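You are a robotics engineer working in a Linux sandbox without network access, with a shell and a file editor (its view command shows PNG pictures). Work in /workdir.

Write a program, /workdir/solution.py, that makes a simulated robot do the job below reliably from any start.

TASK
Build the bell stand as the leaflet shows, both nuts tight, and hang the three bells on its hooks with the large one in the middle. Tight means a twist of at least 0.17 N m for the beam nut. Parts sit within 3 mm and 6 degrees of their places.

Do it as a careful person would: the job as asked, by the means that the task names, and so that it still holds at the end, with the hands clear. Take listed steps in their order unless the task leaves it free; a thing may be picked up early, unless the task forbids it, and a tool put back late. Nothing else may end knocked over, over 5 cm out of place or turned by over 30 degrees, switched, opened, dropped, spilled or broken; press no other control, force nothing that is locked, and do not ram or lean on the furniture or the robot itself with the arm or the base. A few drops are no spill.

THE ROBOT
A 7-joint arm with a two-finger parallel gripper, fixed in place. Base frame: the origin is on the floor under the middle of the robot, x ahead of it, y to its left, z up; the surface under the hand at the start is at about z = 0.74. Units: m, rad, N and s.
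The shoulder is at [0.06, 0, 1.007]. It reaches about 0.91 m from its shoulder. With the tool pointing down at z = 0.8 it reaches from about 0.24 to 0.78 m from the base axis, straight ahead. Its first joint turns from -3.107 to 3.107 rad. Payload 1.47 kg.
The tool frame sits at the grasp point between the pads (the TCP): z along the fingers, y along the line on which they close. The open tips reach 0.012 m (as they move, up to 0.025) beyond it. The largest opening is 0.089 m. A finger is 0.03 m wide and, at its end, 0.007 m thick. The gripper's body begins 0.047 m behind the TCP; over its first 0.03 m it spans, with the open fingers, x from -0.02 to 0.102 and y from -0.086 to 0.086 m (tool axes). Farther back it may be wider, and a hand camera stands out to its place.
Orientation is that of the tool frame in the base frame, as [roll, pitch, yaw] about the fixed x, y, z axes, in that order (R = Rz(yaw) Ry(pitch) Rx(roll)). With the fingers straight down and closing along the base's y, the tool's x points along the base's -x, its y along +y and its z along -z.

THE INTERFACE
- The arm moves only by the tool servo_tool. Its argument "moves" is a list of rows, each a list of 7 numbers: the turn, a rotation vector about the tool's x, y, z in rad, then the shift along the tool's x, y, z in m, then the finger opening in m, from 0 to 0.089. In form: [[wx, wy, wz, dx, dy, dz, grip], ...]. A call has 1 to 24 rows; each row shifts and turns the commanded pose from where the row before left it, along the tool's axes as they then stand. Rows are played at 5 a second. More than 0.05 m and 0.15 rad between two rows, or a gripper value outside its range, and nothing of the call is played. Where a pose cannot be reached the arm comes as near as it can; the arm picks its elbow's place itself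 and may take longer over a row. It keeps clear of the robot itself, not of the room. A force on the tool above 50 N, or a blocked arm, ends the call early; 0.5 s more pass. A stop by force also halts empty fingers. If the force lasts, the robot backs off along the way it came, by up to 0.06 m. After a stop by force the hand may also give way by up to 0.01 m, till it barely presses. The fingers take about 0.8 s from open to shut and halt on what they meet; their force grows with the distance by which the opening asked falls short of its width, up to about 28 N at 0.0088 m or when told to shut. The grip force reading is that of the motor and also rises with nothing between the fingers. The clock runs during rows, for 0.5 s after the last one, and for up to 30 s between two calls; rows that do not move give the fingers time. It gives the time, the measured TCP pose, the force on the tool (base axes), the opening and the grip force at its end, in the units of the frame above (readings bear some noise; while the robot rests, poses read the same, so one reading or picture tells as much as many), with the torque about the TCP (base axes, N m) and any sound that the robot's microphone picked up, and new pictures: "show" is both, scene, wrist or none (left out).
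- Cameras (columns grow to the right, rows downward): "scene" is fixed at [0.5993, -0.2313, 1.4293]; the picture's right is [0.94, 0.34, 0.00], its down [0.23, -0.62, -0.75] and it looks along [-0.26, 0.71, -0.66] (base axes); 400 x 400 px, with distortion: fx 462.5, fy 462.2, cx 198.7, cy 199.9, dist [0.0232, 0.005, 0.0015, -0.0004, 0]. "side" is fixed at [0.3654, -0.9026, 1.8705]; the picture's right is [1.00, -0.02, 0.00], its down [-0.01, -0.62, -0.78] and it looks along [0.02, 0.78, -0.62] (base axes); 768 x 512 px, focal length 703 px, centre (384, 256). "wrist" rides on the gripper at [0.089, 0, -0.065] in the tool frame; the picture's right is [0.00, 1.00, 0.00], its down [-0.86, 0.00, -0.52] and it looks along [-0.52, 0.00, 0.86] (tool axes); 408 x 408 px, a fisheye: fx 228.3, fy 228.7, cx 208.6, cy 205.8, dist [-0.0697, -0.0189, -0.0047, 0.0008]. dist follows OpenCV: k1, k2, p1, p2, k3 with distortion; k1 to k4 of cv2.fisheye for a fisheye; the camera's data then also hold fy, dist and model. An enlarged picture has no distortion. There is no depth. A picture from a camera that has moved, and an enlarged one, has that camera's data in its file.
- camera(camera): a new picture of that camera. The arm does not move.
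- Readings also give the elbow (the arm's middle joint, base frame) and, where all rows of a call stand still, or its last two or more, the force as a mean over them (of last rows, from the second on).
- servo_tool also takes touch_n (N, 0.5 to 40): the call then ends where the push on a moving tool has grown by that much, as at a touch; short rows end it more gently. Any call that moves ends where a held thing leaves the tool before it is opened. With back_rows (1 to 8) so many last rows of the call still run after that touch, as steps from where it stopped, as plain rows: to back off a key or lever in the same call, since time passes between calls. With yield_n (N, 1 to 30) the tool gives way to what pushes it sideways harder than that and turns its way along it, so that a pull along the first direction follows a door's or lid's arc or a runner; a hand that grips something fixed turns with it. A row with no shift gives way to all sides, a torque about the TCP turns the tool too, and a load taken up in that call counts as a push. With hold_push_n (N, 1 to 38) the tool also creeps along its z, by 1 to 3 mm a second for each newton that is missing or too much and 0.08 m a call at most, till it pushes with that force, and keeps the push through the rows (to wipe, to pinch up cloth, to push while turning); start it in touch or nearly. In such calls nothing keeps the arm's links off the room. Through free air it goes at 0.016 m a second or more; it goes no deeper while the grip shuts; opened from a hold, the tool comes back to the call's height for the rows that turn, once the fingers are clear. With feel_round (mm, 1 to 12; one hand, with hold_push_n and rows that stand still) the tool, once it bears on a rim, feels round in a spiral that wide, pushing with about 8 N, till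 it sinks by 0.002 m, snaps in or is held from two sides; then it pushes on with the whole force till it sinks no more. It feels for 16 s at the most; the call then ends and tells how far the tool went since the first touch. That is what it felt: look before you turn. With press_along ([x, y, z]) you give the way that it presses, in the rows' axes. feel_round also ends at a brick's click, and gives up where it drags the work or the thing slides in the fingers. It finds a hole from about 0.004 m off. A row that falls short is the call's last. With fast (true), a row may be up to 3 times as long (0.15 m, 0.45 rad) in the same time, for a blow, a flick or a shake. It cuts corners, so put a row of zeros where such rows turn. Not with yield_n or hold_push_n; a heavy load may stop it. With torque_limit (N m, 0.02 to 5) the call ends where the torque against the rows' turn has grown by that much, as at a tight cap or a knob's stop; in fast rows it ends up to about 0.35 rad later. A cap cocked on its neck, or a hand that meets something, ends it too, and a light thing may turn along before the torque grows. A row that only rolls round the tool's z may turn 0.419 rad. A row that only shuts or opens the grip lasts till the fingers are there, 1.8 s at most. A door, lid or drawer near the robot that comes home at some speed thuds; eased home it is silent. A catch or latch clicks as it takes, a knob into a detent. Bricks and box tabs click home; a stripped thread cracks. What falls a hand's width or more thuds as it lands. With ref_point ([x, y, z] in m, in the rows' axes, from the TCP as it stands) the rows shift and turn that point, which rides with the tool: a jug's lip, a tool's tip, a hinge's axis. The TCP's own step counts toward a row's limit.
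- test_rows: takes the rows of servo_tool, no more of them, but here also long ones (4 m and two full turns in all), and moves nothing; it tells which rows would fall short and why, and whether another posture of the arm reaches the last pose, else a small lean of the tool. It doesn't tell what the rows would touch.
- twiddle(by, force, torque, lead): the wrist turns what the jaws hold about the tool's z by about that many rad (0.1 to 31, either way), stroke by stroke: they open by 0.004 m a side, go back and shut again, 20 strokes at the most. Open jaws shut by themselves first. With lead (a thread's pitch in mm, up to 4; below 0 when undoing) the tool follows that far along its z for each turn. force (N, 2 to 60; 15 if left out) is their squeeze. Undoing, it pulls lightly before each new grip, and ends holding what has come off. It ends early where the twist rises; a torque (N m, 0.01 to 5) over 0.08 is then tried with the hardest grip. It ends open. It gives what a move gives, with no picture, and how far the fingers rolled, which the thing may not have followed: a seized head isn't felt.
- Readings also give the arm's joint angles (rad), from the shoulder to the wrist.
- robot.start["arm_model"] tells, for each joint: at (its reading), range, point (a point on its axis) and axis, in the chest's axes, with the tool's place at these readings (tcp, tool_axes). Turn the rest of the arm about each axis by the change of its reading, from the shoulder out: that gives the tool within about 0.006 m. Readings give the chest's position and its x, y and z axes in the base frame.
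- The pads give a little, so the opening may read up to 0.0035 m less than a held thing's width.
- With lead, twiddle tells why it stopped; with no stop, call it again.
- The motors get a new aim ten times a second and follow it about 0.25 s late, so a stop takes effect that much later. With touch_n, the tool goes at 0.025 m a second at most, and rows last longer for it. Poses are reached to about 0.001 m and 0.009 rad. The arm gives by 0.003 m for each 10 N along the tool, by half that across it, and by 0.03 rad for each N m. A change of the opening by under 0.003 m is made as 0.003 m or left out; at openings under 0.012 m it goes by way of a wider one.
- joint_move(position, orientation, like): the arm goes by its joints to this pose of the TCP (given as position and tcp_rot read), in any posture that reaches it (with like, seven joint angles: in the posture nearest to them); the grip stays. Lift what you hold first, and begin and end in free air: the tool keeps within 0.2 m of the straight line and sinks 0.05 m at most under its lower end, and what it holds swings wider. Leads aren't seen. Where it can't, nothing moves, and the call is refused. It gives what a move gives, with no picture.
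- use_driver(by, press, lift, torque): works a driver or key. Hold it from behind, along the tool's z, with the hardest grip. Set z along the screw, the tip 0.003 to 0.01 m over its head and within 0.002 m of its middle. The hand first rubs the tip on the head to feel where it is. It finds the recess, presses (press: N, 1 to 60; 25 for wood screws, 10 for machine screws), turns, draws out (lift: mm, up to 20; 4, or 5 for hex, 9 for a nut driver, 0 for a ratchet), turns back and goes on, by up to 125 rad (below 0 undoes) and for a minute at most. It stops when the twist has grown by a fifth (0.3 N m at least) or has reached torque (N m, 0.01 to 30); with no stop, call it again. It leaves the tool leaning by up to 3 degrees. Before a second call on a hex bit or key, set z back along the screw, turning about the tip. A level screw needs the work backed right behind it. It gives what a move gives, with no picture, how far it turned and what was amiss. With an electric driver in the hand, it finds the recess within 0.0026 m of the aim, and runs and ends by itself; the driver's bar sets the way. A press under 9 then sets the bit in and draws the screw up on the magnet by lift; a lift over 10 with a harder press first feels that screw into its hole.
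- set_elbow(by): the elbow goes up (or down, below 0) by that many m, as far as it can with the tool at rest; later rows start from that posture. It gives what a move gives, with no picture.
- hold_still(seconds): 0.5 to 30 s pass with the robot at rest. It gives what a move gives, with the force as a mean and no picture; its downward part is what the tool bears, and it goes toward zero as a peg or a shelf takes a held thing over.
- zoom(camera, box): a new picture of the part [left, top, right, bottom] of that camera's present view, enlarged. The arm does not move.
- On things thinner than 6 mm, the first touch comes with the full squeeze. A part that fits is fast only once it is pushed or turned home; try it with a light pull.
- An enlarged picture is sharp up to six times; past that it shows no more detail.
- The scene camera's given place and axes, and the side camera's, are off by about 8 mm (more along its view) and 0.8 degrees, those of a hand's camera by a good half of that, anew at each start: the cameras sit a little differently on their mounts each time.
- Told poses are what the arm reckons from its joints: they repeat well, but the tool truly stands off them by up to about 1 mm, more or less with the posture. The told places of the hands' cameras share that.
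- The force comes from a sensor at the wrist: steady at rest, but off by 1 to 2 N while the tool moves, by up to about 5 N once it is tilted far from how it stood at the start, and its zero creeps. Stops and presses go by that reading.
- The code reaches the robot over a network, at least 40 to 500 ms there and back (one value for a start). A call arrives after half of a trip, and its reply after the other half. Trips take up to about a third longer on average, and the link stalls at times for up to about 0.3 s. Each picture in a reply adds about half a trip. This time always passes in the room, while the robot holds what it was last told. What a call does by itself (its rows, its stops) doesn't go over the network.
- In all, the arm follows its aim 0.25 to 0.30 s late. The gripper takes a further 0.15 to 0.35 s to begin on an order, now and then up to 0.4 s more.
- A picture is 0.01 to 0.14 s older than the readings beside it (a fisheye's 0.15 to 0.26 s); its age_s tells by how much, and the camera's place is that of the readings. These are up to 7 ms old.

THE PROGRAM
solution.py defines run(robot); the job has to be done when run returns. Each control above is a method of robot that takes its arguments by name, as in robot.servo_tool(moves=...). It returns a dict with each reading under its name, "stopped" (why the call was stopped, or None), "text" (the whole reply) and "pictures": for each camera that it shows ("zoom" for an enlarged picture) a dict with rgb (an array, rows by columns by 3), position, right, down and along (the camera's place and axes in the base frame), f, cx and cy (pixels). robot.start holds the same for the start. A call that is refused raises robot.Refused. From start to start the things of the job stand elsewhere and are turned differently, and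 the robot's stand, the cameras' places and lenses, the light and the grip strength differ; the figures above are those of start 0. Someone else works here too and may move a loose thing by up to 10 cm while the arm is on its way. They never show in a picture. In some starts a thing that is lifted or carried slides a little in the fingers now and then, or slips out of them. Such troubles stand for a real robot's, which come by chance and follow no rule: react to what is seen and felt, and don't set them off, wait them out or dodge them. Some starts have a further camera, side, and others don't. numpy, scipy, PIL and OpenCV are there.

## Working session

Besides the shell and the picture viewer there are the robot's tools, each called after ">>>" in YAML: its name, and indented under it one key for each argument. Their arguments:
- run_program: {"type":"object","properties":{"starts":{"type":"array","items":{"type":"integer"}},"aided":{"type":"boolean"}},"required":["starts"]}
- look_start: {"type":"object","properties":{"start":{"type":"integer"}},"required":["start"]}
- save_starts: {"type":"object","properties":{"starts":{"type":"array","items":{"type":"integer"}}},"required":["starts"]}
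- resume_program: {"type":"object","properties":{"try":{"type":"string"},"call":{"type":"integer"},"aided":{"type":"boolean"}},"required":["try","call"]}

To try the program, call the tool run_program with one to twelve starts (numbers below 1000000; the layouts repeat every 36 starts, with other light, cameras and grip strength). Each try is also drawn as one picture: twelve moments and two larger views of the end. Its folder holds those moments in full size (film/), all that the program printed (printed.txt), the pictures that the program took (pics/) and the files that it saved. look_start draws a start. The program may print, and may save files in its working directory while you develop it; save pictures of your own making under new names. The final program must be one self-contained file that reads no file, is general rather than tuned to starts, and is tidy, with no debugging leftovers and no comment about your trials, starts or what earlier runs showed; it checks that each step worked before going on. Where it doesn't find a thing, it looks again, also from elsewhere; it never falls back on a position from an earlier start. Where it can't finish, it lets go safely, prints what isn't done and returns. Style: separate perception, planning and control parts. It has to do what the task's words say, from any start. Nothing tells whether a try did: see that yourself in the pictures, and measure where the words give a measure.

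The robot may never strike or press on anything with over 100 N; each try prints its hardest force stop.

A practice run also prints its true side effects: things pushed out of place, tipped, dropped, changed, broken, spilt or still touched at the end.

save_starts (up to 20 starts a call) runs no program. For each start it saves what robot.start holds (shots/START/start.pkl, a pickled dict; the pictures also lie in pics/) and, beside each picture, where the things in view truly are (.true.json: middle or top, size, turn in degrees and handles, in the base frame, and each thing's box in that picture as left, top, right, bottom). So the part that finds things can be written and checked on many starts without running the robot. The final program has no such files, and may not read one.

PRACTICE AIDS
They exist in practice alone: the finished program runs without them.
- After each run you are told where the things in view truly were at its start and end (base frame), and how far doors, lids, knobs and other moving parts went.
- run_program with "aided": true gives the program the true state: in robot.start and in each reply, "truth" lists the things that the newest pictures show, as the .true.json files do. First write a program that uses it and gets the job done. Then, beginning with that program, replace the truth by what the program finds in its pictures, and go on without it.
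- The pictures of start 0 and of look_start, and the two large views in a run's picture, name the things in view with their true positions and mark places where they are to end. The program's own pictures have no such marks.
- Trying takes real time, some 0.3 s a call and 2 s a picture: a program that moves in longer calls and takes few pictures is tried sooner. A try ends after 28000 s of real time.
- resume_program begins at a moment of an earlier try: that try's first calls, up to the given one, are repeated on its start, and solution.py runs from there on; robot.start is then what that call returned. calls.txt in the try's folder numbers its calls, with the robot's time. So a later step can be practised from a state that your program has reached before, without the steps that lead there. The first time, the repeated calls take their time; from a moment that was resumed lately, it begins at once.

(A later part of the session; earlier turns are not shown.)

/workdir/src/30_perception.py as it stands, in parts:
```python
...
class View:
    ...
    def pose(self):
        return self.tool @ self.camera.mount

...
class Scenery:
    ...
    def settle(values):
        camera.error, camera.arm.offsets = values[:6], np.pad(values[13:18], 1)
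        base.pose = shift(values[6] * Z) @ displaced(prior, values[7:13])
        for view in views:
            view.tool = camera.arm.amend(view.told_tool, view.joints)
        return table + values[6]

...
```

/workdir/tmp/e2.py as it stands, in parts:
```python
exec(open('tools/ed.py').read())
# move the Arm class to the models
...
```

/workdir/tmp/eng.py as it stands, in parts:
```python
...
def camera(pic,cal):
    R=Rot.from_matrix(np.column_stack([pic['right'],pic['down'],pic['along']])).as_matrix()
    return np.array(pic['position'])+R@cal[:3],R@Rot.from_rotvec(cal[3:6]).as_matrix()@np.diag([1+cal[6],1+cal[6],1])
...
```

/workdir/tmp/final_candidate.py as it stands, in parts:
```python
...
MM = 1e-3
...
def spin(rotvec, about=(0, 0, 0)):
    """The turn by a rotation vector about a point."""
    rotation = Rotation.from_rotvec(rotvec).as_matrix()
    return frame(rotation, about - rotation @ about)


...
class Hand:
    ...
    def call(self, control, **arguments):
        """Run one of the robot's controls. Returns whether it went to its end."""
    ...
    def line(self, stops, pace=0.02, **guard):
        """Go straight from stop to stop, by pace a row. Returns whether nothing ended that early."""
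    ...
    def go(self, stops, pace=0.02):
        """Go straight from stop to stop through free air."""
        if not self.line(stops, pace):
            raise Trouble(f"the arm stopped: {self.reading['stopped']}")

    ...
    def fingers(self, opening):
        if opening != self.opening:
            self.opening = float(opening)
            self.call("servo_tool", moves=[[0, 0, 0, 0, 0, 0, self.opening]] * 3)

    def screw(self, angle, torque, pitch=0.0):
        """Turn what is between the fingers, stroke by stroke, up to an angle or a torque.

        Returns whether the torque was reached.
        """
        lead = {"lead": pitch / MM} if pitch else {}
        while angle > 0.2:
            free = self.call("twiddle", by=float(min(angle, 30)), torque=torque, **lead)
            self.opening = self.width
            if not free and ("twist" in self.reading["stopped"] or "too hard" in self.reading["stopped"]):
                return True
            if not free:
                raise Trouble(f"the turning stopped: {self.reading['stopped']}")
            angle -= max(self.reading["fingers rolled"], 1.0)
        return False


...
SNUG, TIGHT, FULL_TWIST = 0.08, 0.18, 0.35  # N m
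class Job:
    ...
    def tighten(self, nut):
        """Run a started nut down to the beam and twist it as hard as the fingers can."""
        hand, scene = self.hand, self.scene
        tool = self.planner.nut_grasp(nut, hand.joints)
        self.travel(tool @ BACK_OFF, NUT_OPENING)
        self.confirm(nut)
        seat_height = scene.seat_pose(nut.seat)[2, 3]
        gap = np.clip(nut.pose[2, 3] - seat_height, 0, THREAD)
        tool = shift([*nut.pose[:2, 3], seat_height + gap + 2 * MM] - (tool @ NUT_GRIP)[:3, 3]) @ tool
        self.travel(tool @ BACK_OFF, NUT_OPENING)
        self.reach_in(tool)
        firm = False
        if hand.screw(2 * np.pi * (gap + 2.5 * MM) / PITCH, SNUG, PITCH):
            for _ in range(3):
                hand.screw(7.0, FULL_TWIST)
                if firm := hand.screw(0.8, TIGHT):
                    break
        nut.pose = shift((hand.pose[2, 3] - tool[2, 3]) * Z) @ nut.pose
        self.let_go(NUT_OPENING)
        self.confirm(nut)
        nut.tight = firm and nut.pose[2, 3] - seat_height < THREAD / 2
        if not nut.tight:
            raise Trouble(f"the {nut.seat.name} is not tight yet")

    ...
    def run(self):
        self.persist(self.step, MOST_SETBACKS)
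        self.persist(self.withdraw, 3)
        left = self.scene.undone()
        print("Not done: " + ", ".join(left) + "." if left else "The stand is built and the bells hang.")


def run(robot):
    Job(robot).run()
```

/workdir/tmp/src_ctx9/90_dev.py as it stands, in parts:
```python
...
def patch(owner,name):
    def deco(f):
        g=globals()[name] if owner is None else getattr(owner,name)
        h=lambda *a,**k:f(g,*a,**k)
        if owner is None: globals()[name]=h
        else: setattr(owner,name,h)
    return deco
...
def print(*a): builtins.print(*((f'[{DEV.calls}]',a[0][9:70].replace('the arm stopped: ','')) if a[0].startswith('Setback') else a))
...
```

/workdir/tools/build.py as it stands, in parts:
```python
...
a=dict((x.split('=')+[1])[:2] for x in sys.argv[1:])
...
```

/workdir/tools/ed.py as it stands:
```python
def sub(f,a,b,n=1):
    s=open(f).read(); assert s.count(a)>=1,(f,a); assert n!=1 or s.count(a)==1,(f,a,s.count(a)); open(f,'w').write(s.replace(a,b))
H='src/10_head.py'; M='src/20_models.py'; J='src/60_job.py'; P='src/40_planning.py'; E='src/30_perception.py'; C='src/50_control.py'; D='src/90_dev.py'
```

```bash
cd /workdir; cat src/10_head.py; cat src/90_dev.py; cat tools/build.py; cat exp/elbow.py | head -40
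```

```text
"""Build the brass bell stand and hang its three bells.

The program has five parts:
  models      the shapes of the parts, the leaflet and the hand, and the arm's kinematics
  perception  finds the parts in the hand camera's pictures and calibrates camera and arm
  planning    chooses grasps, places and paths that are in reach and clear
  control     moves the arm and the fingers
  job         the leaflet's steps, each checked before the next one begins

Poses are 4 x 4 matrices in the base frame. Units are m, rad and N unless marked as mm.
"""
import contextlib
import functools
import itertools
from collections import deque, namedtuple

import cv2
import numpy as np
from scipy.ndimage import maximum_filter1d
from scipy.optimize import least_squares
from scipy.spatial import ConvexHull, cKDTree
from scipy.spatial.transform import Rotation

MM = 1e-3
DEG = np.pi / 180
X, Y, Z = np.eye(3)


class Trouble(Exception):
    """A step did not work out; it may be tried again."""


class NoWay(Trouble):
    """The arm cannot get to a pose; nothing has moved."""


class NotFound(Trouble):
    """A whole search was in vain."""


def frame(rotation=None, origin=(0, 0, 0)):
    pose = np.eye(4)
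    if rotation is not None:
        pose[:3, :3] = rotation
    pose[:3, 3] = origin
    return pose


def shift(offset):
    return frame(None, offset)


def spin(rotvec, about=(0, 0, 0)):
    """The turn by a rotation vector about a point."""
    rotation = Rotation.from_rotvec(rotvec).as_matrix()
    return frame(rotation, about - rotation @ about)


def inverse(pose):
    return frame(pose[:3, :3].T, -pose[:3, :3].T @ pose[:3, 3])


def apply(pose, points):
    return np.asarray(points) @ pose[:3, :3].T + pose[:3, 3]


def unit(vector):
    return vector / np.linalg.norm(vector)


def heading(angle):
    return np.array([np.cos(angle), np.sin(angle), 0.0])


def azimuth(vector):
    return np.arctan2(vector[1], vector[0])


def wrap(angle):
    return (angle + np.pi) % (2 * np.pi) - np.pi


def angle_between(a, b):
    return np.arctan2(np.linalg.norm(np.cross(a, b)), a @ b)


def turn_between(a, b):
    """The rotation vector, in base axes, that turns pose a's axes into pose b's."""
    return Rotation.from_matrix(b[:3, :3] @ a[:3, :3].T).as_rotvec()


def tipped(pose, tip):
    """A pose turned about its origin till its z is so far from the vertical."""
    hinge = unit(np.cross(Z, pose[:3, 2]) + 1e-9 * X)
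    return spin((tip - angle_between(Z, pose[:3, 2])) * hinge, pose[:3, 3]) @ pose


def near(a, b, distance, angle):
    return (np.linalg.norm(b[:3, 3] - a[:3, 3]) < distance
            and np.linalg.norm(turn_between(a, b)) < angle)


def blend(a, b, share):
    """The pose so far along the straight way from a to b."""
    origin = a[:3, 3]
    return shift(share * (b[:3, 3] - origin)) @ spin(share * turn_between(a, b), origin) @ a


def straight_way(stops, pace, turn):
    """Poses on straight ways from stop to stop, no more than pace and turn apart."""
    yield stops[0]
    for a, b in zip(stops, stops[1:]):
        count = int(max(np.linalg.norm(b[:3, 3] - a[:3, 3]) / pace,
                        np.linalg.norm(turn_between(a, b)) / turn)) + 1
        for k in range(1, count + 1):
            yield blend(a, b, k / count)


def hand_pose(point, bearing, lean=0.0):
    """The tool at a point, fingers down, its x on a bearing, the fingers then leant toward that."""
    ahead = heading(bearing)
    return frame(np.column_stack([ahead, np.cross(-Z, ahead), -Z]), point) @ spin(lean * Y)


# ---------------------------------------------------------------- development only
import os, pickle, time, traceback, glob
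np.set_printoptions(suppress=True, linewidth=200, precision=4)
class DEV: fits=[]; calls=0; truth={}; job=None; n=0; log=None; clock=0; pics=0
def dlog(*a):
    DEV.log.write(f'[{DEV.calls} {DEV.clock:.0f}s] '+' '.join(str(x) for x in a)+'\n'); DEV.log.flush()
class Spy:
    def __init__(s, robot): s.r=robot; s.start=robot.start; s.Refused=robot.Refused
    def __getattr__(s, name):
        def f(**k):
            DEV.calls+=1
            try: r=getattr(s.r,name)(**k)
            except s.r.Refused as e: dlog('REFUSED',name,e); raise
            for t in r.get('truth') or []: DEV.truth.setdefault(t['name'],[]); 
            if r.get('truth'): DEV.last=r['truth']
            if 'position' in r:
                DEV.clock=r['clock']
                extra=[l for l in r['text'].split('\n') if l.split(':')[0] not in ('clock','position','tcp_rot','contact_force','torque','gripper_width','grasp_force','joint angles','elbow','chest position','chest axes','mean force',"joints allow a turn about the tool's z of",'truth')]
                if name!='hold_still' or extra or DEV.job.scene.held:
                    dlog(' ',name,len(k.get('moves',[])) or '',{a:b for a,b in k.items() if a not in ('moves','position','orientation','like')} or '',r['position'],'F',r.get('mean force',r['contact_force']),'T',r['torque'],'w',r['gripper_width'],r['grasp_force'],'q',np.round(r['joint angles'],2).tolist() if name=='joint_move' or abs(r['joint angles'][2])>.3 else '',' | '.join(extra)[:400])
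            else: DEV.pics+=1; DEV.pic=list(r['pictures'].values())[0] if r.get('pictures') else None
            return r
        return f
NAMES={'bell stand base':'base','hook beam':'beam','brass pillar':'pillar','beam nut':'nut'}
def versus(kind,pose):
    c=apply(pose,SHAPES[kind].centre-(kind=='base')*.006*Z); ts=[t for t in getattr(DEV,'last',[]) if NAMES.get(t['name'],t['name'])==kind]
    me=f"{c.round(4).tolist()} yaw {np.degrees(azimuth(pose[:3,0] if pose[2,2]>.7 else pose[:3,2])):.1f} tilt {np.degrees(np.arccos(min(1,pose[2,2]))):.1f}"
    if not ts: return me
    t=min(ts,key=lambda t:np.linalg.norm(t['centre']-c)); return me+f" ERR {((c-t['centre'])*1e3).round(1).tolist()} true yaw {t['yaw']} tilt {t['tilt']}"
def dsave(tag,view,parts,matches=()):
    im=view.image[...,2::-1].clip(0,255).astype(np.uint8).copy()
    for p in parts:
        for u in outline(view,p.shape,p.pose)[1]: im[min(int(u[1]+.5),im.shape[0]-1),min(int(u[0]+.5),im.shape[1]-1)]=(255,160,0) if matches else (0,255,0)
    for m in matches:
        for u,o,w in zip(m.pixels-m.offsets[:,None]*m.normals,m.offsets/np.maximum(m.tolerance,1e-6),m.weights):
            im[int(u[1]+.5),int(u[0]+.5)]=(0,255,0) if abs(o)<1 and w>.08 else (0,0,255)
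    cv2.putText(im,f'{DEV.calls} {tag}',(3,14),0,.5,(0,255,255)); cv2.imwrite(f'dbg/{DEV.calls:04d}_{tag.replace(" ","")}.jpg',im,[1,93])
def state(job):
    sc=job.scene
    return dict(parts=[(p.kind,p.pose,tuple(p.seat) if p.seat else None) for p in sc.parts],tight=[p.tight for p in sc.parts],move=job.move and (tuple(job.move.grasp),job.move.goal,job.move.seat and tuple(job.move.seat)),way_out=job.way_out,last_seen=dict(sc.last_seen),examined=[p.examined for p in sc.parts],held=sc.parts.index(sc.held) if sc.held in sc.parts else None,grip=sc.grip,table=sc.table,leaflet=sc.leaflet,wall=sc.wall,ground=None if sc.ground is None else sc.ground.__dict__,error=job.eyes.camera.error.copy(),tint=job.eyes.camera.tint,aim=job.hand.order,offsets=job.arm.offsets.copy(),opening=job.hand.opening,calls=DEV.calls,position=job.hand.reading['position'],clock=DEV.clock,joints=job.hand.joints,width=job.hand.width)
def restore(scene,camera,s):
    scene.parts=[Part(k,p) for k,p,_ in s['parts']]
    for p,x in zip(scene.parts,s['parts']): p.seat=Seat(*x[2]) if x[2] else None
    for p,t in zip(scene.parts,s.get('tight',[])): p.tight=t
    for p,t in zip(scene.parts,s.get('examined',[])): p.examined=t
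    scene.held=None if s['held'] is None else scene.parts[s['held']]
    scene.grip,scene.table,scene.leaflet,scene.wall=s['grip'],s['table'],s['leaflet'],s['wall']
    if s['ground']: scene.ground=Solid.__new__(Solid); scene.ground.__dict__.update(s['ground'])
    camera.error,camera.tint=s['error'],s['tint']; camera.arm.offsets=s.get('offsets',np.zeros(7))
def patch(owner,name):
    def deco(f):
        g=globals()[name] if owner is None else getattr(owner,name)
        h=lambda *a,**k:f(g,*a,**k)
        if owner is None: globals()[name]=h
        else: setattr(owner,name,h)
    return deco
def install():
    @patch(Eyes,'view')
    def _(g,self,*a,**k):
        v=g(self,*a,**k); DEV.view=v
        if v is not None: pickle.dump((DEV.pic,v.opening,state(DEV.job),getattr(DEV,'last',None)),open(f'dbg/{DEV.calls:04d}.pkl','wb'))
        return v
    @patch(None,'fit_pose')
    def _(g,sc,shape,prior,search):
        DEV.fit=g(sc,shape,prior,search); DEV.fits.append(DEV.fit); return DEV.fit
    @patch(None,'identify')
    def _(g,sc,point,kinds,*a):
        p=g(sc,point,kinds,*a); dsave('id '+(p.kind if p else 'none'),sc.view,[p] if p else [])
        dlog('identify',point.round(3),p and (p.kind,versus(p.kind,p.pose),np.round(support([match_edges(sc,p.shape,p.pose,3)]),2))); return p
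    @patch(Eyes,'fit')
    def _(g,self,part,*a,**k):
        was=part.pose; DEV.fits=[]; r=g(self,part,*a,**k)
        if DEV.view is not None:
            pose,m=next((f for f in DEV.fits if f[0] is r),DEV.fits[0]); dsave('fit '+part.kind+(' BAD' if r is None else ''),DEV.view,[Part(part.kind,pose,part.shape)],m)
            if part is self.scene.held: was=DEV.view.tool@self.scene.grip; d=DEV.view.tool[:3,:3].T
            else: d=np.eye(3)
            dlog('fit',part.kind,'held' if part is self.scene.held else '','BAD' if r is None else '',np.round(support(m),2),[round(float(support(f[1])[0]),2) for f in DEV.fits] if len(DEV.fits)>1 else '','moved',(d@(pose[:3,3]-was[:3,3])*1e3).round(1),np.degrees(d@turn_between(was,pose)).round(1),versus(part.kind,pose))
        return r
    @patch(Eyes,'scan')
    def _(g,self,*a,**k):
        was=list(self.scene.parts); views=[]; ov=self.view
        self.view=lambda *a,**k:(views.append(ov(*a,**k)),views[-1])[1]
        t=time.process_time(); r=g(self,*a,**k); del self.view
        dsave('scan',views[0],self.scene.parts); dlog('scan gone',[(p.kind,p.centre.round(3)) for p in was if p not in self.scene.parts],'missing',self.scene.missing(),f'{time.process_time()-t:.1f}s'); return r
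    @patch(Eyes,'calibrate')
    def _(g,self,views):
        r=g(self,views); b=self.scene.first('base')
        for k,v in enumerate(views): dsave(f'cal{k}',v,[b],[match_edges(Scenery(v,self.scene,[]),b.shape,b.pose,3)])
        dlog('calibrated',r,(self.camera.error*1e3).round(1),(self.camera.arm.offsets[1:6]*1e3).round(1),round(self.scene.table,4),versus('base',b.pose),[np.round(support([match_edges(Scenery(v,self.scene,[]),b.shape,b.pose,3)])[0],2).item() for v in views]); return r
    @patch(Planner,'next_move')
    def _(g,self,*a):
        t=time.process_time(); r=g(self,*a)
        if r is None: dlog('PLAN none',f'{time.process_time()-t:.1f}s'); return r
        part,m=r; lean=lambda t:round(np.degrees(np.arctan2(t[2,0],-t[2,2])))
        dlog('PLAN',part.kind,part.centre.round(3),'drag' if m.grasp.drag else '',round(m.grasp.width*1e3),'lean',lean(part.pose@inverse(m.grasp.grip)),'->',m.seat.name if m.seat else m.goal[:3,3].round(3),'lean',lean(m.goal@inverse(m.grasp.grip)),f'cost {m.cost:.1f} {time.process_time()-t:.1f}s'); return part,m
    @patch(Job,'step')
    def _(g,self):
        seats=self.scene.open_seats(); pickle.dump(state(self),open(f'dbg/state_{DEV.calls:04d}.pkl','wb')); dlog('STEP','held' if self.scene.held else '',[s.name for s in seats])
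        if STOP and seats and seats[0].kind==STOP: raise SystemExit
        return g(self)
    @patch(Planner,'onward')
    def _(g,self,*a):
        t=time.process_time(); m=g(self,*a); dlog('ONWARD',m.seat.name if m.seat else m.goal[:3,3].round(3),f'cost {m.cost:.1f} {time.process_time()-t:.1f}s'); return m
    @patch(Planner,'low_way')
    def _(g,self,a,*k):
        t=time.process_time(); r=g(self,a,*k); sc=self.scene
        dlog('LOW',r and [round((Part(sc.held.kind,x@sc.grip).points[:,2].min()-sc.table)*100) for x in r],f'{time.process_time()-t:.1f}s'); return r
    @patch(Eyes,'examine')
    def _(g,self,views,part,place,radius):
        t=time.process_time(); r=g(self,views,part,place,radius); b=self.scene.first('base').pose
        for k,v in enumerate(views[:2]):
            if v: dsave(f'ex{k} {part.kind}',v,[part] if r else [])
        dlog('EXAMINE',part.kind,radius,len(views),round(r,2),r and versus(part.kind,part.pose),'rel',(apply(inverse(b),part.centre)*1e3).round(),f'{time.process_time()-t:.1f}s')
        if radius<.1 or r<.55: print(f'[{DEV.calls}] ex',part.kind,round(r,2),(apply(inverse(b),part.centre)*1e3).round().astype(int).tolist(),round(part.tip/DEG))
        return r
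    @patch(Planner,'nudge')
    def _(g,self,part):
        t=time.process_time(); r=g(self,part); dlog('NUDGE',r and (r.tool[:3,3].round(3),r.way.round(3),r.pressing),f'{time.process_time()-t:.1f}s'); print('nudge',r and ((r.way*1e3).round().tolist(),r.pressing)); return r
    @patch(Job,'persist')
    def _(g,self,action,most):
        def act():
            try: return action()
            except Trouble: raise
            except Exception: dlog('BUG',traceback.format_exc()); print(traceback.format_exc()[-500:]); raise SystemExit
        return g(self,act,most)
    @patch(Job,'short_of_goal')
    def _(g,self):
        r=g(self); dlog('short',round(r*1e3,1)); return r
    @patch(Trouble,'__init__')
    def _(g,self,*a): dlog('raise',*a); g(self,*a)
import builtins
def print(*a): builtins.print(*((f'[{DEV.calls}]',a[0][9:70].replace('the arm stopped: ','')) if a[0].startswith('Setback') else a))
def run(robot):
    global MOST_SETBACKS; MOST_SETBACKS=8
    os.makedirs('dbg',exist_ok=True); DEV.log=open('log.txt','w'); install(); spy=Spy(robot)
    if RESUME:
        now=robot.start; spy.start=pickle.load(open(f'/workdir/runs/{RESUME[0]}/dbg/start.pkl','rb')); DEV.calls=RESUME[1]
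    pickle.dump(spy.start,open('dbg/start.pkl','wb')); job=DEV.job=Job(spy)
    if RESUME:
        s=pickle.load(open(f'/workdir/runs/{RESUME[0]}/dbg/state_{RESUME[1]:04d}.pkl','rb')); restore(job.scene,job.eyes.camera,s)
        job.hand.reading=robot.hold_still(seconds=0.5); DEV.calls+=1; job.hand.order,job.hand.opening=s['aim'],s['opening']; job.way_out=s.get('way_out',[]); job.scene.last_seen=s['last_seen'] if isinstance(s['last_seen'],dict) else {}
        if m:=s.get('move'): job.move=Move(Grasp(*m[0]),m[1],m[2] and Seat(*m[2]),0)
    try: (EXPERIMENT or Job.run)(job)
    except SystemExit: pass
    except Exception: print(traceback.format_exc()[-700:])
    pickle.dump(state(job),open(f'dbg/state_{DEV.calls:04d}.pkl','wb')); dlog('END',f'cpu {time.process_time():.0f}s pics {DEV.pics}')
import glob,sys,os
# build.py [dev] [resume=RUN:CALL] [stop=KIND] [exp=FILE]
a=dict((x.split('=')+[1])[:2] for x in sys.argv[1:])
s='\n\n'.join(open(f).read() for f in sorted(glob.glob('/workdir/src/[1-8]*.py')))
if a:
    r=a.get('resume'); s+=f"\nRESUME={(r.split(':')[0],int(r.split(':')[1])) if r else None}\nSTOP={a.get('stop')!r}\nEXPERIMENT=None\n"+open('/workdir/src/90_dev.py').read()
    if 'exp' in a: s+=open(a['exp']).read()
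compile(s,'solution.py','exec'); open('/workdir/solution.py','w').write(s); print(len(s.split('\n')),'lines')
def EXPERIMENT(job):
    hand,arm=job.hand,job.arm
    def show(tag): builtins.print(tag,hand.reading['position'],np.round(hand.reading['tcp_rot'],3).tolist(),np.round(hand.joints,2).tolist(),hand.reading['elbow'],hand.reading['clock'])
    def elbow(by):
        try:
            hand.call('set_elbow',by=by); show(f'elbow {by}'); builtins.print([l for l in hand.reading['text'].split('\n') if 'elbow' in l or 'stop' in l])
        except Trouble as t: builtins.print(t)
    a=hand_pose([0.25,0.42,1.05],1.0)
    hand.swing(a,arm.solve([a])[0][0]); show('start')
    for b in (hand_pose([0.25,0.42,1.05],1.4,0.2),hand_pose([0.25,0.45,1.05],2.6,0.6),hand_pose([0.25,0.45,1.05],-0.3,0.6)):
        hand.go([b]); show('rows'); builtins.print('plan',arm.solve([b])[0][0].round(2).tolist())
        elbow(0.2)
        hand.go([b]); show('again')
    elbow(0.2); elbow(0.01)
```

```bash
cd /workdir; cat tools/lg.sh; cat tools/ev.sh; grep -n "twiddle" runs/030_start76/log.txt | cut -c1-420 | tail -50; ls runs/030_start76/dbg | grep state | tr '\n' ' '
```

```text
#!/bin/bash
# lg.sh RUN FROM TO [width] : log lines by call number
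awk -v a=$2 -v b=$3 '{n=substr($1,2)+0; if(n>=a&&n<=b) print}' /workdir/runs/$1/log.txt | grep -v "hold_still  {'seconds': 0.5} .*q  $" | sed -E 's/ +/ /g; s/the force on the tool changed by as much as was asked.*/TOUCH/; s/, /,/g' | cut -c1-${4:-200}
#!/bin/bash
# ev.sh RUN [FROM TO] [width]: main events only
awk -v a=${2:-0} -v b=${3:-99999} '{n=substr($1,2)+0; if(n>=a&&n<=b) print}' /workdir/runs/$1/log.txt | grep -E "PLAN|raise|EXAMINE|ONWARD|BUG|NUDGE|BAD|left the tool|REFUSED|thud" | sed -E 's/ +/ /g; s/, /,/g; s/\[([0-9]+) [0-9]+s\]/\1/; s/\[[0-9.,]{30,}\]//; s/ [0-9.]+s$//; s/ F \[.* q / /' | cut -c1-${4:-150}
211:[208 405s]   twiddle  {'by': 30.0, 'torque': 0.08, 'lead': 1.0} [0.5134, 0.1077, 0.9099] F [-0.42, -0.24, 0.2] T [0.02, -0.04, 0.01] w 0.038 0.0 q  fingers rolled: 16.232 | strokes: 6
212:[209 468s]   twiddle  {'by': 30.0, 'torque': 0.08, 'lead': 1.0} [0.5136, 0.1077, 0.9059] F [0.31, 0.04, 0.41] T [0.03, 0.06, 0.01] w 0.038 0.0 q  fingers rolled: 15.708 | strokes: 6
213:[210 504s]   twiddle  {'by': 19.487549692642, 'torque': 0.08, 'lead': 1.0} [0.5133, 0.1076, 0.9047] F [0.14, -0.13, 0.33] T [0.03, 0.03, 0.01] w 0.038 0.1 q  fingers rolled: 4.922 | strokes: 4 | stopped: the twist at the wrist rose to the torque asked for
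214:[211 558s]   twiddle  {'by': 7.0, 'torque': 0.35} [0.5129, 0.1077, 0.9029] F [-0.22, 0.62, -0.04] T [-0.03, 0.01, 0.02] w 0.038 0.0 q  fingers rolled: 6.999 | strokes: 8
215:[212 566s]   twiddle  {'by': 0.8, 'torque': 0.18} [0.5134, 0.1069, 0.9035] F [0.02, -0.05, -0.43] T [-0.02, -0.02, 0.01] w 0.038 0.1 q  fingers rolled: 0.803 | strokes: 1
216:[213 598s]   twiddle  {'by': 7.0, 'torque': 0.35} [0.5135, 0.1064, 0.903] F [-0.59, 0.52, 0.08] T [-0.03, 0.02, 0.02] w 0.038 0.0 q  fingers rolled: 6.999 | strokes: 3
217:[214 612s]   twiddle  {'by': 0.8, 'torque': 0.18} [0.5129, 0.1072, 0.903] F [-0.49, 0.22, 0.06] T [-0.02, -0.04, 0.02] w 0.038 0.1 q  fingers rolled: 0.803 | strokes: 1
218:[215 663s]   twiddle  {'by': 7.0, 'torque': 0.35} [0.5133, 0.1074, 0.9039] F [-0.09, 0.15, 0.33] T [0.02, -0.01, 0.01] w 0.038 0.1 q  fingers rolled: 6.999 | strokes: 6
219:[216 670s]   twiddle  {'by': 0.8, 'torque': 0.18} [0.513, 0.1073, 0.9037] F [-0.23, 0.2, 0.85] T [0.0, 0.01, 0.01] w 0.038 0.1 q  fingers rolled: 0.803 | strokes: 1
230:[227 697s]   twiddle  {'by': 15.707963267948967, 'torque': 0.08, 'lead': 1.0} [0.5136, 0.1073, 0.9061] F [-0.38, 0.37, 0.85] T [-0.03, -0.08, 0.02] w 0.0384 0.0 q  fingers rolled: 0.0 | strokes: 2 | stopped: the twist at the wrist rose to the torque asked for
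231:[228 726s]   twiddle  {'by': 7.0, 'torque': 0.35} [0.5131, 0.1077, 0.906] F [-0.12, 0.07, 0.75] T [-0.01, -0.03, 0.01] w 0.038 0.0 q  fingers rolled: 2.409 | strokes: 4 | stopped: the twist at the wrist rose to the torque asked for
232:[229 733s]   twiddle  {'by': 0.8, 'torque': 0.18} [0.5128, 0.1078, 0.9062] F [-0.17, 0.17, 0.57] T [-0.03, 0.01, 0.02] w 0.038 0.1 q  fingers rolled: 0.803 | strokes: 1
233:[230 762s]   twiddle  {'by': 7.0, 'torque': 0.35} [0.5126, 0.1079, 0.9045] F [-0.24, 0.23, 0.38] T [0.03, -0.03, 0.02] w 0.038 0.1 q  fingers rolled: 2.059 | strokes: 4 | stopped: it turns too hard, or the strokes slip, at about 0.30 N m
234:[231 777s]   twiddle  {'by': 0.8, 'torque': 0.18} [0.5128, 0.108, 0.9042] F [-0.21, 0.39, 0.5] T [-0.03, -0.04, 0.01] w 0.038 0.1 q  fingers rolled: 0.803 | strokes: 2
235:[232 810s]   twiddle  {'by': 7.0, 'torque': 0.35} [0.5126, 0.1072, 0.9036] F [-0.54, -0.06, 0.64] T [0.01, -0.05, 0.02] w 0.038 0.1 q  fingers rolled: 6.999 | strokes: 3
236:[233 822s]   twiddle  {'by': 0.8, 'torque': 0.18} [0.5125, 0.107, 0.9036] F [-0.34, -0.03, 0.78] T [0.0, -0.04, 0.02] w 0.038 0.1 q  fingers rolled: 0.017 | strokes: 2 | stopped: the twist at the wrist rose to the torque asked for
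352:[354 1084s]   twiddle  {'by': 30.0, 'torque': 0.08, 'lead': 1.0} [0.5002, 0.297, 0.9106] F [-0.31, -0.26, 1.1] T [0.04, -0.03, 0.02] w 0.0384 0.0 q  fingers rolled: 16.581 | strokes: 6
353:[355 1146s]   twiddle  {'by': 30.0, 'torque': 0.08, 'lead': 1.0} [0.5004, 0.2972, 0.9081] F [-0.01, 0.31, 1.21] T [-0.03, 0.0, 0.02] w 0.0384 0.0 q  fingers rolled: 15.708 | strokes: 6
354:[356 1182s]   twiddle  {'by': 19.301913839030632, 'torque': 0.08, 'lead': 1.0} [0.5007, 0.2975, 0.9078] F [-0.57, 0.27, 1.49] T [-0.01, -0.08, 0.03] w 0.038 0.1 q  fingers rolled: 4.485 | strokes: 4 | stopped: the twist at the wrist rose to the torque asked for
355:[357 1225s]   twiddle  {'by': 7.0, 'torque': 0.35} [0.5005, 0.2975, 0.9081] F [-0.44, 0.4, 1.07] T [-0.05, -0.07, 0.02] w 0.0384 0.1 q  fingers rolled: 6.999 | strokes: 6
356:[358 1238s]   twiddle  {'by': 0.8, 'torque': 0.18} [0.5009, 0.2975, 0.9082] F [-0.8, 0.17, 1.23] T [-0.03, -0.13, 0.02] w 0.0384 0.0 q  fingers rolled: 0.017 | strokes: 2 | stopped: the twist at the wrist rose to the torque asked for
state_0000.pkl state_0050.pkl state_0058.pkl state_0082.pkl state_0090.pkl state_0109.pkl state_0118.pkl state_0143.pkl state_0152.pkl state_0169.pkl state_0177.pkl state_0201.pkl state_0220.pkl state_0237.pkl state_0242.pkl state_0273.pkl state_0281.pkl state_0294.pkl state_0301.pkl state_0316.pkl state_0324.pkl state_0347.pkl state_0362.pkl state_0371.pkl state_0394.pkl state_0401.pkl state_0420.pkl state_0427.pkl state_0447.pkl state_0457.pkl 
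```

```bash
cd /workdir; cat > exp/tight.py <<'EOF'
def EXPERIMENT(job):
    hand,scene=job.hand,job.scene
    def yaw():
        r=job.hand.robot.camera(camera='wrist')
        t=[t for t in r['truth'] if t['name']=='beam nut' and np.linalg.norm(np.array(t['centre'][:2])-hand.pose[:2,3])<.02]
        return t and (t[0]['yaw'],t[0]['centre'][2])
    def tw(**k):
        hand.call('twiddle',**k); hand.opening=hand.width; r=hand.reading
        builtins.print(k,r['fingers rolled'],r.get('strokes'),(r['stopped'] or '')[:70],yaw())
    def probe(n=8):
        hand.fingers(0.0); hand.settle(); t0=np.array(hand.reading['torque']); a=hand.aim; out=[]
        for k in range(1,n+1):
            hand.line([a@spin(k*0.05*Z)],0.002); hand.call('hold_still',seconds=0.5); out.append(round(float(hand.reading['torque'][2]-t0[2]),2))
        g=hand.reading['grasp_force']; hand.fingers(0.038); hand.go([a]); builtins.print('probe',g,out,yaw())
    @patch(Hand,'screw')
    def _(g,self,angle,torque,pitch=0.0):
        if pitch:
            r=g(self,angle,torque,pitch); builtins.print('snug',r,yaw())
            for k in range(3):
                tw(by=3.0,torque=0.35,force=60.0); tw(by=0.8,torque=0.18,force=60.0)
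            tw(by=0.8,torque=0.2,force=60.0); tw(by=0.8,torque=0.22,force=60.0)
            probe()
            tw(by=7.0,torque=0.35,force=60.0)
            tw(by=7.0,torque=0.35)
            probe()
            raise SystemExit
    job.run()
EOF
python3 tools/build.py dev resume=030_start76:201 exp=exp/tight.py; grep -n "nut" src/20_models.py | head -20; grep -n "NUT_" src/40_planning.py
```

```text
2763 lines
9:THREAD, PITCH = 6.3 * MM, 1 * MM  # how far a nut runs down its rod, and how far in a turn
13:KIT = {"base": 1, "pillar": 2, "beam": 1, "nut": 2, "small bell": 2, "large bell": 1}
138:    "nut": Shape(lathe([(9, 0), (9, 3), (12.5, 5.3), (12.3, 17), (8.9, 20.4), (4.3, 23.9)]),
338:         [Seat("first nut", "nut", -ROD_OFFSET), Seat("second nut", "nut", ROD_OFFSET)],
342:               "nut": BLOCK_TOP + PILLAR_HEIGHT + BEAM_HEIGHT}
385:    def slack_nuts(self):
386:        return [part for part in self.stand() if part.kind == "nut" and not part.tight]
389:        return ([f"tightening the {nut.seat.name}" for nut in self.slack_nuts()]
428:        if kind == "nut" and self.first("beam") in self.stand():
440:        """Whether a part at a pose is in a seat; a nut may still be high on its thread."""
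442:        if seat.kind == "nut":
15:NUT_OPENING = 39 * MM
16:NUT_GRIP = shift((fingertip(25 * MM) + 2.5 * MM) * Z) @ spin(np.pi * Y)  # upright, on the tool's axis
136:            yield hand_pose(part.pose[:3, 3], bearing) @ shift(-NUT_GRIP[:3, 3]), 25 * MM, 0, False
```

>>> resume_program:
  try: "030_start76"
  call: 201
  aided: true

```text
start 76: the program ran to its end; ended at 787 s after 73 calls; force stops 0; side effects: none; picture: runs/031_start76/film.png
truly, at the start (base frame, m): bell stand base middle [0.507, 0.202, 0.813], turned -86.0 degrees; hook beam middle [0.487, 0.569, 0.762], turned 84.0 degrees; brass pillar middle [0.364, 0.405, 0.792], turned 93.0 degrees; brass pillar middle [0.589, 0.512, 0.792], turned 91.0 degrees; small bell middle [0.387, 0.306, 0.77], turned -58.0 degrees; large bell middle [0.507, -0.046, 0.775], turned -18.0 degrees; small bell middle [0.389, 0.151, 0.77], turned -158.0 degrees; beam nut middle [0.387, 0.665, 0.752], turned -131.0 degrees; beam nut middle [0.498, 0.39, 0.752], turned -30.0 degrees; bell stand leaflet middle [0.695, 0.185, 0.873], turned -89.0 degrees
truly, at the end (base frame, m): bell stand base middle [0.507, 0.202, 0.813], turned -86.0 degrees; hook beam middle [0.491, 0.201, 0.89], turned -86.0 degrees; brass pillar middle [0.513, 0.107, 0.816], turned -98.0 degrees; brass pillar middle [0.5, 0.297, 0.816], turned 49.0 degrees; small bell middle [0.387, 0.306, 0.77], turned -58.0 degrees; large bell middle [0.507, -0.046, 0.775], turned -18.0 degrees; small bell middle [0.389, 0.151, 0.77], turned -158.0 degrees; beam nut middle [0.513, 0.108, 0.894], turned -119.0 degrees; beam nut middle [0.498, 0.39, 0.752], turned -30.0 degrees; bell stand leaflet middle [0.695,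 0.185, 0.873], turned -89.0 degrees
snug True (-98.0, 0.894)
{'by': 3.0, 'torque': 0.35, 'force': 60.0} 3.002 3  (-111.0, 0.894)
{'by': 0.8, 'torque': 0.18, 'force': 60.0} 0.017 2 the twist at the wrist rose to the torque asked for (-111.0, 0.894)
{'by': 3.0, 'torque': 0.35, 'force': 60.0} 3.002 2  (-113.0, 0.894)
{'by': 0.8, 'torque': 0.18, 'force': 60.0} 0.017 2 the twist at the wrist rose to the torque asked for (-113.0, 0.894)
{'by': 3.0, 'torque': 0.35, 'force': 60.0} 3.002 3  (-114.0, 0.894)
{'by': 0.8, 'torque': 0.18, 'force': 60.0} 0.017 2 the twist at the wrist rose to the torque asked for (-114.0, 0.894)
{'by': 0.8, 'torque': 0.2, 'force': 60.0} 0.0 2 the twist at the wrist rose to the torque asked for (-114.0, 0.894)
{'by': 0.8, 'torque': 0.22, 'force': 60.0} 0.279 2 the twist at the wrist rose to the torque asked for (-114.0, 0.894)
probe 23.0 [0.05, 0.02, 0.14, 0.11, -0.03, 0.07, 0.01, 0.21] (-116.0, 0.894)
{'by': 7.0, 'torque': 0.35, 'force': 60.0} 6.999 4  (-117.0, 0.894)
{'by': 7.0, 'torque': 0.35} 3.107 4 it turns too hard, or the strokes slip, at about 0.28 N m (-118.0, 0.894)
probe 22.2 [0.09, 0.15, 0.19, 0.19, 0.2, 0.25, 0.23, 0.21] (-119.0, 0.894)
```

```bash
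cd /workdir; cat > tmp/e1.py <<'EOF'
exec(open('tools/ed.py').read())
sub(C,'''        lead = {"lead": pitch / MM} if pitch else {}
        while angle > 0.2:
            free = self.call("twiddle", by=float(min(angle, 30)), torque=torque, **lead)''','''        manner = {"lead": pitch / MM} if pitch else {"force": 60.0}
        while angle > 0.2:
            free = self.call("twiddle", by=float(min(angle, 30)), torque=torque, **manner)''')
sub(C,'''        Returns whether the torque was reached.
''','''        With a pitch the hand follows the thread; without one it grips as hard as it can.
        Returns whether the torque was reached.
''')
sub(J,'hand.screw(7.0, FULL_TWIST)','hand.screw(10.0, FULL_TWIST)')
EOF
python3 tmp/e1.py
for r in runs/02[5-9]_* runs/030_*; do echo -n "$(basename $r | cut -c1-3,10-):$(grep -o " w [0-9.]* [0-9.]* q" $r/log.txt | awk '{if($3>m)m=$3} END{print m}') "; done; echo
tools/ev.sh 030_start82 | tail -8; tools/ev.sh 030_start75 | tail -8
```

```text
02514:28.8 02515:28.8 02516:28.6 02518:28.6 02525:28.8 0258:28.7 0259:28.7 02636:28.6 02637:28.9 02638:28.5 02639:25.6 02640:28.8 02641:28.4 02642:28.4 02643:28.7 02644:28.8 02645:28.8 02646:28.5 02647:28.6 02725:28.8 02737:28.8 02748:28.8 02749:29.0 02750:24.7 02751:28.6 02752:28.6 02753:28.7 02754:28.3 02755:26.8 02756:28.7 02757:28.5 0280:0.2 02914:28.7 02938:28.7 02950:24.7 02958:23.7 02959:27.6 02960:28.8 03061:28.6 03072:28.5 03073:28.6 03074:28.8 03075:20.8 03076:23.8 03077:28.7 03078:28.6 03079:28.5 03080:25.6 03081:24.5 03082:26.7 
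487 EXAMINE small bell 0.02 4 0.87 [0.2699,0.1123,0.7553] yaw 161.9 tilt 97.9 ERR [-0.1,0.3,0.3] true yaw 162.0 tilt 98 rel [122. 61. 16.]
487 PLAN small bell [0.27 0.112 0.755] 63 lean -32 -> [ 0.472 -0.172 0.768] lean -29 cost 8.7
506 ONWARD [ 0.447 -0.175 0.774] cost 11.1
518 fit small bell BAD [ 0.13 151. ] [0.13,0.13,0.11] moved [-1.1 -0.9 0. ] [ 0. -0. -0.7] [0.4454,-0.1759,0.7694] yaw 94.5 tilt 0.0 ERR [69.4,-22.9,1
535 EXAMINE small bell 0.13 4 0.82 [0.3753,-0.1527,0.7513] yaw -175.7 tilt 105.4 ERR [-0.7,0.3,-0.7] true yaw -91.0 tilt 106 rel [-12. 312. 12.]
548 EXAMINE small bell 0.02 4 0.93 [0.3756,-0.1527,0.7513] yaw -175.4 tilt 105.4 ERR [-0.4,0.3,-0.7] true yaw -91.0 tilt 106 rel [-12. 312. 12.]
548 PLAN small bell [ 0.376 -0.153 0.751] 31 lean 30 -> [ 0.456 -0.142 0.747] lean -51 cost 8.2
573 PLAN small bell [ 0.452 -0.149 0.77 ] 26 lean -10 -> first small bell lean -10 cost 2.1
370 PLAN small bell [0.622 0.145 0.769] 26 lean -10 -> second small bell lean -10 cost 2.1
392 ONWARD first small bell cost 3.6
412 PLAN small bell [0.389 0.158 0.769] 26 lean -10 -> second small bell lean -10 cost 2.7
443 PLAN large bell [0.406 0.368 0.775] 26 lean 10 -> [0.456 0.243 0.74 ] lean 10 cost 3.0
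465 PLAN large bell [0.457 0.243 0.775] 26 lean -10 -> large bell lean -10 cost 1.7
483 ONWARD [0.214 0.481 0.74 ] cost 2.5
494 fit large bell BAD [ 0.63 397.4 ] [0.63,0.64,0.63] moved [-0.1 0.4 -0.3] [-0. 0. -1.4] [0.214,0.4819,0.7748] yaw -18.3 tilt 0.0 ERR [0.0,-0.1,-0.2
496 PLAN large bell [0.214 0.481 0.774] 26 lean -10 -> large bell lean -10 cost 2.1
```

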